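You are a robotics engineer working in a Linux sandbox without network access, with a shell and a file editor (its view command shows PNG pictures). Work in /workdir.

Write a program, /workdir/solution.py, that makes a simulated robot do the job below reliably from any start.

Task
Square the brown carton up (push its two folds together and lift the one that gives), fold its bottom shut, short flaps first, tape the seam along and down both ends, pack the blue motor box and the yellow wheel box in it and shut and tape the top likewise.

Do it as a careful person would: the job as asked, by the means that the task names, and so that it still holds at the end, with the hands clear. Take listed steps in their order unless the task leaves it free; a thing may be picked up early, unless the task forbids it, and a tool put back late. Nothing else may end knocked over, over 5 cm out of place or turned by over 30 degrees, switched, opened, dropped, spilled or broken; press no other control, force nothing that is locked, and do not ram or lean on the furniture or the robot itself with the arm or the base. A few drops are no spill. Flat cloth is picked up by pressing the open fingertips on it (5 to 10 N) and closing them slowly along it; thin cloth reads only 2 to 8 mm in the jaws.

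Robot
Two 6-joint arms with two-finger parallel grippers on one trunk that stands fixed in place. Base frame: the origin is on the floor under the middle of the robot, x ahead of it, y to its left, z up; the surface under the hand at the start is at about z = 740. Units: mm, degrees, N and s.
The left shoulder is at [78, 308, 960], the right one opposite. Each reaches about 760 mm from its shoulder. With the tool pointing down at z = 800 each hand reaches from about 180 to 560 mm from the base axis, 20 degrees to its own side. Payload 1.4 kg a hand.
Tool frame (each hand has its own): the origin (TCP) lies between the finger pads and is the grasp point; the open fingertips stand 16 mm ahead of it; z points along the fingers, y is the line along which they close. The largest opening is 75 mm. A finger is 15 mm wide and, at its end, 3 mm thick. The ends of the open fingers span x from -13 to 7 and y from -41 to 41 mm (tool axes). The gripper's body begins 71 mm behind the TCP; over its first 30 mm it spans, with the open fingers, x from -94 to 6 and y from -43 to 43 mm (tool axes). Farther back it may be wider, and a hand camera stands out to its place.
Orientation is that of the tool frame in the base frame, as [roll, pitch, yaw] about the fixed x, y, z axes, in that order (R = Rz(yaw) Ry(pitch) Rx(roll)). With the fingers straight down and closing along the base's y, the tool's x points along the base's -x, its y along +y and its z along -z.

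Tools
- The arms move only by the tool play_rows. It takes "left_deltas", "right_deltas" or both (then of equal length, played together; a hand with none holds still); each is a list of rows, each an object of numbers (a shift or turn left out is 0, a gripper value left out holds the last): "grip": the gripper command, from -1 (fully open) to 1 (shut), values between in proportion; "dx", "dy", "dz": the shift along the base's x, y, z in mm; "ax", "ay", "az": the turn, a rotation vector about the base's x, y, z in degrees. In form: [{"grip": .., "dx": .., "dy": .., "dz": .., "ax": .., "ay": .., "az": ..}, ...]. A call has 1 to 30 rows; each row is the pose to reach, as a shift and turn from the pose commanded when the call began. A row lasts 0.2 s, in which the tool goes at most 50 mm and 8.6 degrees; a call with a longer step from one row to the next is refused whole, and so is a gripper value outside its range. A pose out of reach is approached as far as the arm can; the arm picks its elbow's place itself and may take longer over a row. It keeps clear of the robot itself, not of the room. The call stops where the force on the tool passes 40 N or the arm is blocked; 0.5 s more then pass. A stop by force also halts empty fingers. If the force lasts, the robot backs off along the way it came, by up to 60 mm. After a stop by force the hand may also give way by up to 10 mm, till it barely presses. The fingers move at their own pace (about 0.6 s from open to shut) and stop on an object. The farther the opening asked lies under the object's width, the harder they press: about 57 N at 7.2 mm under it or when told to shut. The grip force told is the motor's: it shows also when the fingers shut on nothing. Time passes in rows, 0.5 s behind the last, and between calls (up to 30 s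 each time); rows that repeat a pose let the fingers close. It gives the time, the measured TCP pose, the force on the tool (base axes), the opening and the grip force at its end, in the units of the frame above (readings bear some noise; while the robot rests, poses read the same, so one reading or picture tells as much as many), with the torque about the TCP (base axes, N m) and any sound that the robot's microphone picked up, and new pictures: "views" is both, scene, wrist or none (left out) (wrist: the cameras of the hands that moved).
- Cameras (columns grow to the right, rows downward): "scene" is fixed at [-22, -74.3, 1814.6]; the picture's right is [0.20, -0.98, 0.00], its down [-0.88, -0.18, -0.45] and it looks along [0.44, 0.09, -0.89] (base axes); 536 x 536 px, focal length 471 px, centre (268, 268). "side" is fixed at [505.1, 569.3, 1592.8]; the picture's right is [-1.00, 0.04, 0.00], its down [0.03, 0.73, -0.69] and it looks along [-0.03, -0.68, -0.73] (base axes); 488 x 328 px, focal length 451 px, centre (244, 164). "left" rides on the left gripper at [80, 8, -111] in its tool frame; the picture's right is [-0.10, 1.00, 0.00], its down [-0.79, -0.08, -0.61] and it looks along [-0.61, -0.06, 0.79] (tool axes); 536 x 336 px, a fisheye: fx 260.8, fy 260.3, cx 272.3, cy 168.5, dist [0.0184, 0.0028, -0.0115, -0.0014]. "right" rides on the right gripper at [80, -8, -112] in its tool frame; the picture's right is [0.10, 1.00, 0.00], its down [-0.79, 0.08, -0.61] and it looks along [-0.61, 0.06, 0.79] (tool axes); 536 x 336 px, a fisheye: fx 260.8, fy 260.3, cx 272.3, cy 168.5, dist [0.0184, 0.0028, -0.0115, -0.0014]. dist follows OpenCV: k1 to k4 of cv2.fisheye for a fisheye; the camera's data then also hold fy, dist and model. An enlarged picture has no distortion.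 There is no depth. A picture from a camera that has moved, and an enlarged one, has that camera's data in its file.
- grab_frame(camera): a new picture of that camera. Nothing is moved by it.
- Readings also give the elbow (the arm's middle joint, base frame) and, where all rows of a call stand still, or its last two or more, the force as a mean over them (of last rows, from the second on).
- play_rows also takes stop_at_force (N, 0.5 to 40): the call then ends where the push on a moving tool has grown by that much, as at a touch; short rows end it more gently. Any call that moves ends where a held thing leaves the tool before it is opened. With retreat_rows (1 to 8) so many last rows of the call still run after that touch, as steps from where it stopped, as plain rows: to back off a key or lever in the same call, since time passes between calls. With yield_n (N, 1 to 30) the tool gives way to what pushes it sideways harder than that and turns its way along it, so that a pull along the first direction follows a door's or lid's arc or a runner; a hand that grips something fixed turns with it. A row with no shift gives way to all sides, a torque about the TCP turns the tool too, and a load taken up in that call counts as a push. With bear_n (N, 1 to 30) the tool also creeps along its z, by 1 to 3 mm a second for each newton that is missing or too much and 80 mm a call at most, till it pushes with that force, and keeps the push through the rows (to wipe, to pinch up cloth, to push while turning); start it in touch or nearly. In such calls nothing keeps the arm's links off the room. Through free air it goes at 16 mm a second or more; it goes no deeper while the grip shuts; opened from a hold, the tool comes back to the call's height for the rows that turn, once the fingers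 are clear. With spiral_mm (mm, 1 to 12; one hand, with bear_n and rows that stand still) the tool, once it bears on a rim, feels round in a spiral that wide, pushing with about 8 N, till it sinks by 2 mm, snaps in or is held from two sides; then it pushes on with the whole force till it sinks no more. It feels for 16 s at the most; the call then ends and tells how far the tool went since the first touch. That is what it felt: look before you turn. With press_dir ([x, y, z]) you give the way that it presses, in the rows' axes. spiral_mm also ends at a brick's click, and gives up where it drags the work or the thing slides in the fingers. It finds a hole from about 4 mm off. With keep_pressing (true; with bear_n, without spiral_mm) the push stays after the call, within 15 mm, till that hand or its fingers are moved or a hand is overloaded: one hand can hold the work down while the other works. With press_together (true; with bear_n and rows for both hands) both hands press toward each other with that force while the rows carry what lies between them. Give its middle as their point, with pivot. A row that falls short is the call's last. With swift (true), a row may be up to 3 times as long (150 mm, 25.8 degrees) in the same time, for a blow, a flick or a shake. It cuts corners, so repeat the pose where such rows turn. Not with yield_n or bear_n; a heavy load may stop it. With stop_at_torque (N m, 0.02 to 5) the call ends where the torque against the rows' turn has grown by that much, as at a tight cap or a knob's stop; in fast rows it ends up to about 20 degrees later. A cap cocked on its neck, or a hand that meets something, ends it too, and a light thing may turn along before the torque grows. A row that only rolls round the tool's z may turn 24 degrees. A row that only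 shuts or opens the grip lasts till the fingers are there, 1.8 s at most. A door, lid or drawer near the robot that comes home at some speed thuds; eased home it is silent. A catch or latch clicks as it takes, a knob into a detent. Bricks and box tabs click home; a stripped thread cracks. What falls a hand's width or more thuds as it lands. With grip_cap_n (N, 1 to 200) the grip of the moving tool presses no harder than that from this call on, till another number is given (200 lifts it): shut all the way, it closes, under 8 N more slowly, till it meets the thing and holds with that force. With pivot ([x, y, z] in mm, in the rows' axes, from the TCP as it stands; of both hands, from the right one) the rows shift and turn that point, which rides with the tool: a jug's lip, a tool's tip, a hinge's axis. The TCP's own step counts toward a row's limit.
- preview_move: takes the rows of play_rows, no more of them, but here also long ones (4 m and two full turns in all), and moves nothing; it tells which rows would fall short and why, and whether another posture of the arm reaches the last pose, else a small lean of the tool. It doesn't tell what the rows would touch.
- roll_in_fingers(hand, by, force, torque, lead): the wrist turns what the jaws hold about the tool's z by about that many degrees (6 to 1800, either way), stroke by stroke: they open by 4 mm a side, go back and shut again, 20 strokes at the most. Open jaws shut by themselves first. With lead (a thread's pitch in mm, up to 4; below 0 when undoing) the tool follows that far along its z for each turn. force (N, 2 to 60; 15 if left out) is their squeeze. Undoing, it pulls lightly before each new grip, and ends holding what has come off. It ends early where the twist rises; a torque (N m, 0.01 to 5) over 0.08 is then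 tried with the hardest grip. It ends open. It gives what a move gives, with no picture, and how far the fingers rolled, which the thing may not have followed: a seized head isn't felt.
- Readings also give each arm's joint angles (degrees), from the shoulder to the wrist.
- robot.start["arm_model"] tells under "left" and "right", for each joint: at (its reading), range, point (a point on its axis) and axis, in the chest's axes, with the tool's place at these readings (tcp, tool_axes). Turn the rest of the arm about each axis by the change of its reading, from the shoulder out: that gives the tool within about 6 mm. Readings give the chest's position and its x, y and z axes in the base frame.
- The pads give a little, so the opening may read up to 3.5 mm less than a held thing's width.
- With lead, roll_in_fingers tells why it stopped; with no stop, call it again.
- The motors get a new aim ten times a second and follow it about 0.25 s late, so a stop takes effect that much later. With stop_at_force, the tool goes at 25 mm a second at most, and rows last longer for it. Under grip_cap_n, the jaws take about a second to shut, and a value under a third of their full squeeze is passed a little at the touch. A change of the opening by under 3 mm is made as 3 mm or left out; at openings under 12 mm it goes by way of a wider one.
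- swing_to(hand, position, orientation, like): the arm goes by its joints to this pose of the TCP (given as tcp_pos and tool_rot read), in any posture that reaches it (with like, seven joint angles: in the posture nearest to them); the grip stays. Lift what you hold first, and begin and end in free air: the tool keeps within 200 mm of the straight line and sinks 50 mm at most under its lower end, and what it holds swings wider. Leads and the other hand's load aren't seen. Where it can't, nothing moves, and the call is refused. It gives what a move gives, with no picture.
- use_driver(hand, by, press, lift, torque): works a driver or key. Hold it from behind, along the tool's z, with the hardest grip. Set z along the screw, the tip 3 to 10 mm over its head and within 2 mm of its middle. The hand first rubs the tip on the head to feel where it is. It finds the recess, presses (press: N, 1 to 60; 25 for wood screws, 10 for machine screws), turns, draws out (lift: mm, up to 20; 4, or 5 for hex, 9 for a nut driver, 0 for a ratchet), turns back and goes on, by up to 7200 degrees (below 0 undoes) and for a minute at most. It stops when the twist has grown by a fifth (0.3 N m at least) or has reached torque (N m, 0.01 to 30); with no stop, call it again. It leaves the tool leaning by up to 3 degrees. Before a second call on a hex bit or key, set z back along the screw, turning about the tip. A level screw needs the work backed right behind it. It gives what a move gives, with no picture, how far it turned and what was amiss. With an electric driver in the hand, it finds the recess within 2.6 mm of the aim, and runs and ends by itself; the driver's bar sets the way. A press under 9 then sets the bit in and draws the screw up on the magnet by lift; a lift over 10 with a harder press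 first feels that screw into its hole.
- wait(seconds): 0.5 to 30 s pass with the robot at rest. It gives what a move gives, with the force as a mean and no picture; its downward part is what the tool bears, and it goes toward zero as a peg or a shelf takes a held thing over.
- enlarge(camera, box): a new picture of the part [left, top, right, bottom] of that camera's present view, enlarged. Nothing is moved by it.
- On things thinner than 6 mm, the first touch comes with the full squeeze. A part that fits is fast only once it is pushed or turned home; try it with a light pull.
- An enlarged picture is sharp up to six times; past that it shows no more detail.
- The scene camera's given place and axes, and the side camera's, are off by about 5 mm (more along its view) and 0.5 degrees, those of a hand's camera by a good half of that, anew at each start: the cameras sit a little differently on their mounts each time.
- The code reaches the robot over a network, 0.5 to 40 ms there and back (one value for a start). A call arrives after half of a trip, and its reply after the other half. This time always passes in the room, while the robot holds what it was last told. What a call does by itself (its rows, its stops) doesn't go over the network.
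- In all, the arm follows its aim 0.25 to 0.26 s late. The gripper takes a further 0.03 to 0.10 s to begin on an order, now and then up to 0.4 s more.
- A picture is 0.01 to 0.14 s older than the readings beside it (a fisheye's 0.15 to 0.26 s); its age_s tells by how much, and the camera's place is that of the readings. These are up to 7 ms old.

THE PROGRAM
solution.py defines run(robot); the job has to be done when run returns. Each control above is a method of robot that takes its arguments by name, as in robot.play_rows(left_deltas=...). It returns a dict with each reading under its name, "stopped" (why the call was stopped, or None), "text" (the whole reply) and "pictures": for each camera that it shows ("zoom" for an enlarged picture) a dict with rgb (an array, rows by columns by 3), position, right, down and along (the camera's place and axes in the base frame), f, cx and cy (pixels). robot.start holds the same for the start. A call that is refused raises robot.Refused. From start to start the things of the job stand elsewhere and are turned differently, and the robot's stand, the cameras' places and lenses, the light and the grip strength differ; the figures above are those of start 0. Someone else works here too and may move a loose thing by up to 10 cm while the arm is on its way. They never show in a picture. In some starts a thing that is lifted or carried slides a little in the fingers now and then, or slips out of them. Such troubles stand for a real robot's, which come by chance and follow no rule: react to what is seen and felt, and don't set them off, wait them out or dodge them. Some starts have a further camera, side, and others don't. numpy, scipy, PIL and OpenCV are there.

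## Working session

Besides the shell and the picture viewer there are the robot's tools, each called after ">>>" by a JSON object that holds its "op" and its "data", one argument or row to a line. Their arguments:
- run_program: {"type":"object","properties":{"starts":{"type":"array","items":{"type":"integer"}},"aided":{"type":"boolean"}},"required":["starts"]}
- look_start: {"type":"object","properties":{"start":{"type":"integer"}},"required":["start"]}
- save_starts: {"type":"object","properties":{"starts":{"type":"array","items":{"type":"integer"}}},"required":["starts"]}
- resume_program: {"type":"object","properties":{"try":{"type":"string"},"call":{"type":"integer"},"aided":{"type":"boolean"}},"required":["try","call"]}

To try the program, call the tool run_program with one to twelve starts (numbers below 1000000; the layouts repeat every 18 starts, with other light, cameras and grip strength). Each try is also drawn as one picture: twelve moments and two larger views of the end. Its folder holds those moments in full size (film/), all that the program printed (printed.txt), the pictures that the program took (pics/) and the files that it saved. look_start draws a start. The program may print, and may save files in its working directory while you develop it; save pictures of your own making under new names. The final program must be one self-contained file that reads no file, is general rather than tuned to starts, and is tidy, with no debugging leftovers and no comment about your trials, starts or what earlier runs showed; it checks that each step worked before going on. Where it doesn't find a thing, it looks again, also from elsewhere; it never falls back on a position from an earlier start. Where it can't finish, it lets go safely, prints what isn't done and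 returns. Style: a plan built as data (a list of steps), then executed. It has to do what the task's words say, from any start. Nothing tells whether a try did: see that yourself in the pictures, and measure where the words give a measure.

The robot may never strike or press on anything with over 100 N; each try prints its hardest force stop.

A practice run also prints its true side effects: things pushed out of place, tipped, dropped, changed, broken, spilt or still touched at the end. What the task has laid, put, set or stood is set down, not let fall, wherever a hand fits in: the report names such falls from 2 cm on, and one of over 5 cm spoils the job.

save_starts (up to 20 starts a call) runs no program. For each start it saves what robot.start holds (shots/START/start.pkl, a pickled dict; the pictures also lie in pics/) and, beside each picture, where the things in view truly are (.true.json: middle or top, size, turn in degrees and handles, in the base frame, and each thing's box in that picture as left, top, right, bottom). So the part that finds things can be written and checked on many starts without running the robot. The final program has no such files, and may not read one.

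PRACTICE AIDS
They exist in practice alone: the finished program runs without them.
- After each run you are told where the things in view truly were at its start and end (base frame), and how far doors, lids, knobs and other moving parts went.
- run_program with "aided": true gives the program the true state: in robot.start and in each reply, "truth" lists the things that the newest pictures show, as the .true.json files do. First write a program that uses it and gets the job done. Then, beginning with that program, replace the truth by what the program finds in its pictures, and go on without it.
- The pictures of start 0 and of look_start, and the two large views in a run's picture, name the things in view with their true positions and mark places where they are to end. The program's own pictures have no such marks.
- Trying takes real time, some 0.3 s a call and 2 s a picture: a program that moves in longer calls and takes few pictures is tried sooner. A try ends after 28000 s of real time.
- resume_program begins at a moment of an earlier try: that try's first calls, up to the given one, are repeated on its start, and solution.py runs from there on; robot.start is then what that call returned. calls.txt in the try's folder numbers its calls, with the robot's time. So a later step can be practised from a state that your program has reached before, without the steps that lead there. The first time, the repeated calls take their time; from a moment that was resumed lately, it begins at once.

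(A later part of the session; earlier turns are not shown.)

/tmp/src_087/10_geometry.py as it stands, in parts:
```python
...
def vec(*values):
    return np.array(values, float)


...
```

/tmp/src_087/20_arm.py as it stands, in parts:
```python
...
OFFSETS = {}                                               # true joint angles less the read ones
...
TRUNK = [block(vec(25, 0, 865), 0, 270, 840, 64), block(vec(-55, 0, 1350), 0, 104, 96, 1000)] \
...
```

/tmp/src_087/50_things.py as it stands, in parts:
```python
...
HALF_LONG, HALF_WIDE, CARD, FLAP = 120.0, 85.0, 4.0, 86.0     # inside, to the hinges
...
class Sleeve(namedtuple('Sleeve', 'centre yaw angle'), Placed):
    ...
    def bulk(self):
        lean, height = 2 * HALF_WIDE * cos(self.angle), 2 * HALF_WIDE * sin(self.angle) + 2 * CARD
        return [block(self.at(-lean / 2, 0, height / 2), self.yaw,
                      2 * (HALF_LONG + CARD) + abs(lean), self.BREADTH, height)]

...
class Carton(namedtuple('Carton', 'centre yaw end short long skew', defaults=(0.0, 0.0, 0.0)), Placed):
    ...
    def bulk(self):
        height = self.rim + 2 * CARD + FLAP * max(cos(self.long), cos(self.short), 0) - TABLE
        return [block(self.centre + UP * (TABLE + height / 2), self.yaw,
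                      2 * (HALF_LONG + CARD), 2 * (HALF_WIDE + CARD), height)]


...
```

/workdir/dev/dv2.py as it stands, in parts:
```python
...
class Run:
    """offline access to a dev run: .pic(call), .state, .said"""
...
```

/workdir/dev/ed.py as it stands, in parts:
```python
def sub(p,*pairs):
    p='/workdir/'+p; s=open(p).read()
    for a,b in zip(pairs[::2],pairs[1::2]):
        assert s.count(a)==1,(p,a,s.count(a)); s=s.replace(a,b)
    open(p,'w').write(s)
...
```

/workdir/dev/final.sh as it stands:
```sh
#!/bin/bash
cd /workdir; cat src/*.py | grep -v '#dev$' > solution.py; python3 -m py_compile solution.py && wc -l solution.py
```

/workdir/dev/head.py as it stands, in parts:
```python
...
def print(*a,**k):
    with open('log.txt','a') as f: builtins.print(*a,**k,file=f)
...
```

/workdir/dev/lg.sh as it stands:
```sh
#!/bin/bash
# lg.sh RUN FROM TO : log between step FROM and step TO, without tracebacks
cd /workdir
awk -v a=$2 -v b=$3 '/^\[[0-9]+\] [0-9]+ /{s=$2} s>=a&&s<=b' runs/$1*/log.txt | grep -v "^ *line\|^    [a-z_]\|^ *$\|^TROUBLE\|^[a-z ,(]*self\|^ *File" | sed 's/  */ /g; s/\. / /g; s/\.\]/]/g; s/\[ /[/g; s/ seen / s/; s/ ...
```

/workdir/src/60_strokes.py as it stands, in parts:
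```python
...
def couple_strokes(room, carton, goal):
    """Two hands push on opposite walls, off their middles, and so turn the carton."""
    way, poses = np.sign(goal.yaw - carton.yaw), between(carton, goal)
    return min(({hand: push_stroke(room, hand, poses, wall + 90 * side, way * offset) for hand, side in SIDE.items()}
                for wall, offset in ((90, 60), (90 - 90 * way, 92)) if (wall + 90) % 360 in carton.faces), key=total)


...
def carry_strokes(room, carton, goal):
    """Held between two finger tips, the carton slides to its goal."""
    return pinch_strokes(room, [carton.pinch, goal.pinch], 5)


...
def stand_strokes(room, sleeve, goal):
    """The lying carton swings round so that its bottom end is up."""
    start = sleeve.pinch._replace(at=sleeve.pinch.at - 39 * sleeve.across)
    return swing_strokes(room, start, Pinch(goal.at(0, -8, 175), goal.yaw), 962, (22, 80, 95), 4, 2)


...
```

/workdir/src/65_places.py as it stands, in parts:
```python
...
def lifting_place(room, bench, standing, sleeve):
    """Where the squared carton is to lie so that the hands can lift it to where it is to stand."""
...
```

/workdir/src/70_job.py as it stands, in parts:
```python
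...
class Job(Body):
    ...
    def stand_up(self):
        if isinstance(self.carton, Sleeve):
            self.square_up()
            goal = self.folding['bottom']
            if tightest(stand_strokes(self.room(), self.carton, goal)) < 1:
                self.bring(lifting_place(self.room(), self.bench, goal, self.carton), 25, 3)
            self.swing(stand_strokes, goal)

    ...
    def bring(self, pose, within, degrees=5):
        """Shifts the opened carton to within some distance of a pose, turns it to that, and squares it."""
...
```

```bash
cd /workdir; sed -n '/^def push_stroke/,/^def couple_strokes/p' src/60_strokes.py; sed -n '/^def aim/,/^def [a-z]/p' src/30_plan.py | head -70; sed -n '/^class Sleeve/,/^class /p' src/50_things.py | head -70; sed -n '/def slide/,/def stand_up/p' src/70_job.py
```

```text
def push_stroke(room, hand, poses, wall, offset):
    """Shut finger tips push the standing carton through its poses. The wall is given by the angle from the
    carton's long axis to the way of the push, and the offset counts to the right of the wall's middle."""
    def station(pose, gap=0, rise=0):
        inward, half = heading(pose.yaw + wall), HALF_WIDE if wall % 180 else HALF_LONG
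        at = pose.centre + offset * np.cross(inward, UP) - (half + CARD + 3 + gap) * inward \
            + UP * (TABLE + pose.push_height + rise)
        return Station(at, leaning(hand, at, inward + 0.7 * outward(hand, at) - UP), 0.5 * inward, 0, pose.solids())

    moves = [(poses[0], 45, 30), (poses[0], 20), *((pose,) for pose in poses), (poses[-1], 20), (poses[-1], 45, 30)]
    return aim(hand, [station(*move) for move in moves], room, lean=(50, 50, 110))


def couple_strokes(room, carton, goal):
def aim(hand, stations, room, point=TIP, lean=(0, 0, 0), drift=1.0, loath=0.002, load=(), weight=None, rounds=10):
    """Joint commands for a stroke. The tool may depart from its usual orientation by up to lean about
    its own axes, so as to keep within the joints' ranges and clear of the room; drift is how much
    that departure may change along the stroke. Weight is (tool point, N) of what the hand carries."""
    at, usual, push = (np.array([station[k] for station in stations], float) for k in range(3))
    along = np.linspace(-1, 1, len(stations))[:, None] * drift
    lean = vec(*lean) * vec(*(station.loose for station in stations))[:, None]
    spin = vec(*(station.spin for station in stations))[:, None]

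    def rate(choice):
        away = choice[:, None, :3] + choice[:, None, 3:] * along
        tilt = away[..., :2] / np.maximum(size(away[..., :2]), 1)[..., None]
        away = np.concatenate([tilt, np.clip(away[..., 2:], -1, 1)], -1) * lean
        R = usual @ turn(away * FLAT) @ turn((away + spin) * UP)
        q, stretch = joints(hand, at - R @ point, R)
        links = chain(hand, q)
        told = q + give(links, at, push)
        if weight:
            told = told + give(links, links.tcp + links.R @ weight[0], UP * weight[1])
        free = np.min([slack(hand, q), slack(hand, told), 0.6 * stretch, huddle(links)], 0)
        far, near = [], []
        for k, station in enumerate(stations):
            centres, radii = hull(Chain(*(part[:, k] for part in links)), station.width, load)
            above = centres[..., 2] - radii - TABLE + 24 * (radii < 11)
            far.append(np.minimum(distance(centres, room) - radii, above + 8).min(-1))
            near.append((distance(centres, station.solids) - radii).min(-1))
        far, near = np.stack(far, 1), np.stack(near, 1)
        cost = (shortfall(free, 12) + 0.5 * shortfall(0.6 * stretch, 12) + shortfall(far / 2, 12)
                + shortfall(near, 12) + loath * dot(away * vec(1, 1, 0.4), away)).mean(1) \
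            + 0.002 * (np.diff(q, axis=1) ** 2).sum((1, 2))
        return told, np.minimum(free, np.minimum(far, near + 3)).min(1), cost

    choice = np.zeros(6)
    if lean.any():
        choice = search(lambda c: rate(c)[2], choice, vec(0.6, 0.6, 0.5, 0.2, 0.2, 0.15), rounds)
    told, margin, cost = rate(choice[None])
    return Stroke(told[0], at, point, [station.width for station in stations], margin[0], cost[0])


def apart(strokes):
class Sleeve(namedtuple('Sleeve', 'centre yaw angle'), Placed):
    """The carton lying on a long wall, whose middle is the centre. Its long axis points to the left;
    the short walls stand at an angle, 2 when it is flat and 90 when it is square."""
    BREADTH = 2 * FLAP + WALL + 2 * CARD
    paint = 'card'
    faces, push_height, end, skew, gaping, winged = (0, 180), 40, None, 0, False, False

    @property
    def pinch(self):
        return Pinch((self.corner(1, 0) + self.corner(-1, 1)) / 2, self.yaw)

    def shapes(self):
        return [self._replace(angle=angle) for angle in (2, 15, 30, 45, 60, 76, 92, 104)] if self.angle > 5 else [self]

    @staticmethod
    def thickness(along):
        """How high the flat carton is at a place on its long axis."""
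        return np.interp(along, (-290, -50, 120), (14, 14, 8))

    def corner(self, end, raised):
        """A crease: end is 1 for the left one and -1 for the right one."""
        return self.at(end * HALF_LONG, 0, CARD) + raised * 2 * HALF_WIDE * mix(-self.along, UP, self.angle)

    def parts(self):
        if self.angle < 5:
            return [corners(block(self.at(-HALF_WIDE, 0, CARD), self.yaw, 2 * (HALF_LONG + HALF_WIDE), self.BREADTH, 8))]
        return [np.array([self.corner(end, raised) + end * CARD * self.along + (2 * raised - 1) * CARD * UP
                          + side * self.BREADTH / 2 * self.across
                          for end in (1, -1) for raised in (0, 1) for side in (1, -1)])]

    def bulk(self):
        lean, height = 2 * HALF_WIDE * cos(self.angle), 2 * HALF_WIDE * sin(self.angle) + 2 * CARD
        return [block(self.at(-lean / 2, 0, height / 2), self.yaw,
                      2 * (HALF_LONG + CARD) + abs(lean), self.BREADTH, height)]

    solids = bulk


class Tumbled(Sleeve):
    def slide(self):
        """Slides the flat carton to where both hands reach its folds."""
        hands = self.hands
        for moves in range(9):
            if same_place(self.inspect(), self.opening, 22 + 2.5 * moves, 4 + 0.6 * moves):
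                return
            strokes = self.approach(lambda: slide_strokes(self.room(), self.bench, self.carton, self.opening))
            self.carton, self.maybe = self.opening, [self.opening._replace(yaw=self.carton.yaw), self.carton]
            self.play(strokes, 1, 2)
            last = len(next(iter(strokes.values())).q) - 2
            trims = {hand: 0 * UP for hand in strokes}
            for k in [2, *range(2, last + 1), last, last]:
                hands.follow({hand: moved(hand, s.q[k], trims[hand]) for hand, s in strokes.items()}, 8, rest=2)
                behind = {hand: (s.at[k] - hands.place(hand, s.point)) * FLAT for hand, s in strokes.items()}
                trims = {hand: trims[hand] + 0.7 * behind[hand] + 0.7 * (hands.lag(hand)[2] - 4.5) * UP for hand in strokes}
                self.st('slide %s' % [round(size(b)) for b in behind.values()], strokes)  #dev
                if max(map(size, behind.values())) > 25:
                    break
            hands.relax(strokes)
            hands.follow({hand: moved(hand, hands.q(hand), 50 * UP) for hand in strokes})
        raise Trouble('the flat carton does not slide')

    def square_up(self):
        """Pushes the two folds together, lifts the right one and carries it over till the carton stays square."""
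        for height, force in ((9.3, 22), (8, 23), (6.8, 23), (10.5, 24), (5.8, 24)):
            if abs(self.carton.angle - 90) < 15:
                return
            if self.carton.angle < 5:
                self.slide()
            strokes = self.approach(lambda: {'left': anvil_stroke(self.room(), self.carton, force),
                                             'right': raise_stroke(self.room(), self.carton, force)})
            self.maybe = [self.carton._replace(angle=90)]
            self.play(strokes, 1, 4, pace=6, rest=2)
            lift = strokes['right'] if self.carton.angle > 5 else self.break_open(strokes, height)
            if lift:
                self.carry_over(strokes['left'], lift)
            else:
                self.hands.relax(SIDE)
                self.play(strokes, 0, 1)
            self.inspect()
        if abs(self.carton.angle - 90) >= 15:
            raise Trouble('the carton does not stay square')

    def break_open(self, strokes, height):
        """Feels for the right fold at a height over the table, and pushes and lifts it against the left hand.
        Gives the right hand's stroke as it fits the fold, or None if it missed that."""
        hands, along = self.hands, self.carton.along
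        anvil, lift = strokes['left'], strokes['right']
        self.st('table')  #dev
        wanted = hands.place('right', PAD_EDGE)[2] + height
        trim = 0 * UP
        for _ in range(16):
            hands.follow({'right': moved('right', lift.q[4], trim)}, 6, rest=2)
            tip = hands.place('right', PAD_EDGE)
            if -dot(hands.lag('right'), along) > 10:
                break
            trim = trim + 5 * along + 0.8 * (wanted - tip[2]) * UP
        else:
            return None
        self.log('h %.1f after %d' % (tip[2] - wanted + height, _))  #dev
        lift = lift._replace(q=moved('right', lift.q, along * dot(tip - lift.at[5], along) + UP * (wanted - TABLE - 11)))
        hands.follow({'left': anvil.q[4:8], 'right': lift.q[5:9]}, 6, rest=2)
        span = dot(hands.place('left', anvil.point) - hands.place('right', PAD_EDGE), along)
        self.log('span', round(span, 1)); self.st('push'); self.peek(force=True)  #dev
        return lift if span > 350 else None

    def carry_over(self, anvil, lift):
        """The right hand takes the raised fold round its arc, yields where it presses too hard on the wall,
        and holds it there till the creases have set."""
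        hands, along = self.hands, self.carton.along
        angles = [angle for angle, _, _ in RAISING if angle >= self.carton.angle]
        arc = lift.q[-3 - len(angles):-3]
        hands.follow({'left': anvil.q[8], 'right': arc[0]}, 8)
        relief = 0.0
        for angle, q in zip(angles[1:], arc[1:]):
            hands.follow({'right': moved('right', q, relief * UP)}, 8, rest=1)
            relief += max(dot(hands.lag('right'), mix(-along, UP, angle)) - 4, 0)
            if angle == 102:
                hands.follow({'left': anvil.q[9:]})
        self.st('over relief %.0f' % relief); self.peek()  #dev
        hands.wait(10)
        hands.follow({'right': moved('right', lift.q[-3:], relief * UP)}, 12)
        self.carton, self.maybe = self.carton._replace(angle=92), []

    def swing(self, plan, goal):
        """Pinches the carton between two finger tips and lifts it, so that it swings round."""
        strokes = self.approach(lambda: plan(self.room(), self.carton, goal))
        self.carton, self.maybe = goal, [self.carton] * (goal.end == 'bottom')
        self.play(strokes, 1, 4, pace=6, rest=2)
        self.st('pinched')  #dev
        self.play(strokes, 4, 7, pace=7, rest=4)
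        self.st('hanging'); self.peek(force=True)  #dev
        self.play(strokes, 7, -2, pace=6, rest=2)
        self.play(strokes, -2)
        if self.inspect().end != goal.end:
            raise Trouble('the carton did not swing round')

    def stand_up(self):
```

```bash
cd /workdir; grep -n "solids()" src/*.py | cut -c1-150; for r in 138 118; do bash dev/lg.sh 089_start$r 5 7 130 | grep -v "^ x[0-9]" | head -40; echo ----; done
```

```text
src/60_strokes.py:199:        return Station(at, leaning(hand, at, inward + 0.7 * outward(hand, at) - UP), 0.5 * inward, 0, pose.solids())
src/60_strokes.py:355:            stations.append(Station(at, R, force * normal, 40, shape.solids()))
src/60_strokes.py:375:                                shape.solids() + [between]))
[147] 5 square the carton up t=345
 [151] carton [410 72] 70 [2] s0.99 h0.96 ERR [-3 -3] 1.1 w 2/2 T -/0/-/- t0
 margins {'l': (23, 5), 'r': (35, 5)}
 [163] table |l p[441 207 746] e[12 -7 13] F[1 1 8] w0 |r p[325 -190 769] e[-2 3 6] F[3 -2 11] w75 
 h 9.1 after 9
 span 377.7
 [174] push |l p[435 202 744] e[48 22 14] F[5 14 10] w0 |r p[347 -144 848] e[-25 -31 -24] F[-6 -14 3] w75 
 [185] over relief 4 |l p[480 290 818] e[1 4 -2] F[1 2 -2] w0 |r p[409 90 884] e[-25 -28 11] F[-2 -13 33] w75 
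 [194] carton [411 59] 72 [92] s0.98 h0.92 ERR [4 4] 2.3 w 93/93 T 0/0/-/0 t0
[194] 6 stand it with its bottom up t=423
 couple_strokes
 margins {'l': (9, 16), 'r': (14, 3)}
 [212] carton [420 57] 94 [92] s0.99 h0.93 ERR [4 -4] 0.3 w 89/89 T 0/-/-/0 t0
 margins {'l': (11, 23), 'r': (4, 42)}
 [223] pinched |l p[370 194 828] e[-0 1 -3] F[0 4 1] w0 |r p[387 -79 836] e[2 -3 -0] F[-1 -5 2] w0 
 [225] hanging |l p[444 121 959] e[2 1 -1] F[-0 5 0] w0 |r p[428 -152 965] e[2 -1 -2] F[-2 -2 -2] w0 
 [234] carton [428 -17] 85 ['bottom', 0, 0, 0] s0.97 h0.86 ERR [-0 -3] 0.5 w 90/90 T 0/0/0/- t90
[234] 7 fold the short bottom flaps t=503
 margins {'l': (2, 26), 'r': (2, 27)}
 [247] half |l p[412 51 996] e[2 3 1] F[5 1 6] w40 |r p[399 -84 994] e[0 -4 -1] F[-1 -4 4] w40 
 [248] short |l p[414 62 898] e[-2 -15 2] F[-6 -1 -1] w40 |r p[404 -94 896] e[5 13 1] F[-3 1 -1] w40 
 [256] carton [430 -19] 86 ['bottom', 80, 0, 0] s0.97 h0.91 ERR [1 -3] 0.7 w 90/90 T 0/0/0/- t90
 short [[35, 95], [45, 95]]
----
[143] 5 square the carton up t=321
 [147] carton [422 72] 69 [2] s0.98 h0.97 ERR [-2 1] 0.6 w 2/2 T 0/0/-/0 t0
 margins {'l': (23, 5), 'r': (32, 5)}
 [159] table |l p[455 207 748] e[15 -5 14] F[-5 4 16] w0 |r p[336 -191 768] e[-2 3 7] F[0 -2 11] w75 
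 h 8.7 after 8
 span 382.5
 [169] push |l p[449 202 746] e[49 25 10] F[-1 20 22] w0 |r p[357 -148 851] e[-23 -31 -23] F[-4 -14 4] w75 
 [180] over relief 1 |l p[493 290 819] e[1 5 -2] F[1 3 -2] w0 |r p[422 85 882] e[-22 -28 10] F[-3 -15 30] w75 
 [189] carton [419 57] 67 [92] s0.97 h0.93 ERR [1 6] -0.4 w 93/93 T 0/0/-/0 t0
[189] 6 stand it with its bottom up t=397
 couple_strokes
 margins {'l': (8, 19), 'r': (14, 3)}
 [208] carton [429 55] 93 [92] s0.99 h0.92 ERR [2 -5] 0.3 w 88/88 T 0/-/0/0 t0
 margins {'l': (7, 40), 'r': (0, 51)}
 [219] pinched |l p[383 193 829] e[0 2 -3] F[1 8 0] w0 |r p[395 -83 835] e[4 -4 -2] F[-0 -8 3] w0 
 [221] hanging |l p[472 99 960] e[0 3 -0] F[-3 3 0] w0 |r p[446 -177 965] e[1 -3 -1] F[-1 -5 1] w0 
 [230] carton [463 -38] 84 ['bottom', 0, 0, -6] s0.98 h0.87 ERR [4 0] 0.0 w 86/86 T 0/0/1/- t90
[230] 7 fold the short bottom flaps t=485
 margins {'l': (1, 36), 'r': (1, 33)}
 [243] half |l p[436 38 995] e[2 3 2] F[1 4 5] w40 |r p[439 -105 996] e[0 -4 1] F[-4 -3 3] w40 
 [244] short |l p[442 51 900] e[-0 -13 4] F[6 -8 2] w40 |r p[438 -113 898] e[4 14 3] F[-0 2 4] w40 
 [252] carton [465 -31] 84 ['bottom', 80, 0, 0] s0.98 h0.91 ERR [3 -1] -0.2 w 87/87 T 0/0/0/- t90
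 short [[5, 95], [45, 95]]
----
```

```bash
cd /workdir; cat > /tmp/e2.py <<'EOF'
exec(open('/workdir/dev/ed.py').read())
sub('src/70_job.py','''                self.bring(lifting_place(self.room(), self.bench, goal, self.carton), 25, 3)
''','''                lifting = lifting_place(self.room(), self.bench, goal, self.carton)
                self.bring(self.carton._replace(yaw=lifting.yaw), 60, 9)
                self.bring(lifting, 25, 3)
''')
sub('src/50_things.py','''                      2 * (HALF_LONG + CARD) + abs(lean), self.BREADTH, height)]

    solids = bulk
''','''                      2 * (HALF_LONG + CARD) + abs(lean), self.BREADTH, height)]

    def solids(self):
        """What a hand that pushes low on an end wall has to keep clear of."""
        return self._replace(angle=90).bulk()
''')
EOF
python /tmp/e2.py; for d in runs/087_* runs/089_*; do echo $d $(stat -c %y $d/pics/* | sort | sed -n '1p;$p' | cut -c12-19) $(stat -c %y $d/film.png | cut -c12-19); done; cat > /tmp/t10.py <<'EOF'
exec(open('/workdir/dev/dv2.py').read())
S=Run('089_start137').states; s=S[-1][1]
bench=s['bench']; OFFSETS.update(s['OFFSETS']); G=s['folding']['bottom']
room=TRUNK+bench.bulk()+s['gun'].bulk()
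for c,a in (((392,46),92),((389,30),76)):
  here=s['carton']._replace(centre=vec(*c,0),yaw=74,angle=a)
  st=couple_strokes(room,here,here._replace(yaw=92)); print('couple',c,{k:round(v.margin) for k,v in st.items()})
  h=here._replace(yaw=92,angle=92); 
  print('stand',{k:round(v.margin) for k,v in stand_strokes(room,h,G).items()})
  for g in ((438,15),(430,48)):
    print('carry',g,{k:round(v.margin) for k,v in carry_strokes(room,h,h._replace(centre=vec(*g,0),yaw=93)).items()},flush=True)
EOF
bash dev/mk2.sh 17; timeout 60 python /tmp/t10.py
```

```text
runs/087_start127 00:00:00 00:00:00 00:00:00
runs/087_start129 00:00:00 00:00:00 00:00:00
runs/087_start130 00:00:00 00:00:00 00:00:00
runs/087_start133 00:00:00 00:00:00 00:00:00
runs/087_start134 00:00:00 00:00:00 00:00:00
runs/087_start137 00:00:00 00:00:00 00:00:00
runs/087_start138 00:00:00 00:00:00 00:00:00
runs/087_start139 00:00:00 00:00:00 00:00:00
runs/087_start140 00:00:00 00:00:00 00:00:00
runs/087_start142 00:00:00 00:00:00 00:00:00
runs/087_start143 00:00:00 00:00:00 00:00:00
runs/089_start118 00:00:00 00:00:00 00:00:00
runs/089_start122 00:00:00 00:00:00 00:00:00
runs/089_start137 00:00:00 00:00:00 00:00:00
runs/089_start138 00:00:00 00:00:00 00:00:00
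couple (392, 46) {'left': 13, 'right': 14}
stand {'left': -7, 'right': 4}
carry (438, 15) {'left': 9, 'right': 3}
carry (430, 48) {'left': 4, 'right': 8}
couple (389, 30) {'left': 14, 'right': 15}
stand {'left': -4, 'right': 3}
carry (438, 15) {'left': 6, 'right': 4}
carry (430, 48) {'left': 4, 'right': 9}
```

```bash
cd /workdir; bash dev/final.sh; awk 'length>130' solution.py | wc -l; grep -n "#dev\|self\.log\|self\.st(\|peek" solution.py | head; python -m pyflakes solution.py 2>&1 | head; python -c "import solution; print(len(solution.PLAN))"; cp solution.py /tmp/final_090.py; rm -rf /tmp/src_090; cp -r src /tmp/src_090; sed -n '/def fold_long/,/def tape/p' solution.py | head -50
```

```text
2659 solution.py
0
python3.13: No module named pyflakes
17
    def fold_long(self):
        self.line_up(18, 3.5)
        folded = len(LONG_FOLD)
        if self.carton.end == 'bottom':
            strokes = self.approach(lambda: {hand: long_stroke(self.room(), self.carton, hand) for hand in SIDE})
            if self.first:
                self.play({self.first: strokes[self.first]}, 1, folded, pace=8)
            self.play({hand: strokes[hand] for hand in SIDE if hand != self.first}, 1, folded - 1, pace=8)
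        else:
            strokes = self.approach(lambda: {'left': hold_stroke(self.room(), self.carton),
                                             'right': long_stroke(self.room(), self.carton, 'right', 80)})
            hold = strokes['left'].q
            self.hands.follow({'left': hold[1:4]}, 8)
            self.hands.follow({'left': hold[4:], 'right': strokes['right'].q[1:folded]}, 6)
            self.hands.follow({'left': hold[2::-1]}, 15)
            strokes['left'] = long_stroke(self.room(), self.carton, 'left', 60)
            self.start({'left': strokes['left']})
            self.play({'left': strokes['left']}, 1, folded - 1, pace=6)
        self.hands.wait(10)
        self.play(strokes, folded, pace=15)
        self.carton = before = self.carton._replace(short=90, long=53)
        self.check_flaps('long', 40)
        shift = dot(self.carton.centre - before.centre, before.across)
        self.first = None if abs(shift) < 25 else 'left' if shift > 0 else 'right'
        if self.first:
            self.carton = self.carton._replace(long=25)
            raise Trouble('a long flap pushed the carton aside instead of folding')

    def look_at_gun(self, plan):
        """Goes to the start of the stroke that plan gives for the gun, and plans it anew for what the hand sees."""
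        self.start({'right': plan()})
        for _ in range(3):
            before, self.gun = self.gun, self.spot_gun(self.gun)
            strokes = {'right': plan()}
            self.start(strokes)
            if same_place(self.gun, before, 25, 10):
                self.gun_home = self.gun_home or self.gun
                return strokes
        raise Trouble('the tape gun does not stay where it is')

    def drag_gun(self, goal):
        """Drags the gun to a place by the boss of its roll, in stages if the wrist cannot turn so far.
        Drawn out from under the trunk, it shows how it was turned there."""
        def stage():
            return next((pose for pose in between(self.gun, goal)[:0:-1]
                         if drag_stroke(self.gun_room(), self.gun, pose).margin > 0), goal)

        for _ in range(4):
            drag = self.look_at_gun(lambda: drag_stroke(self.gun_room(), self.gun, stage()))['right'].q
            reached = stage()
```

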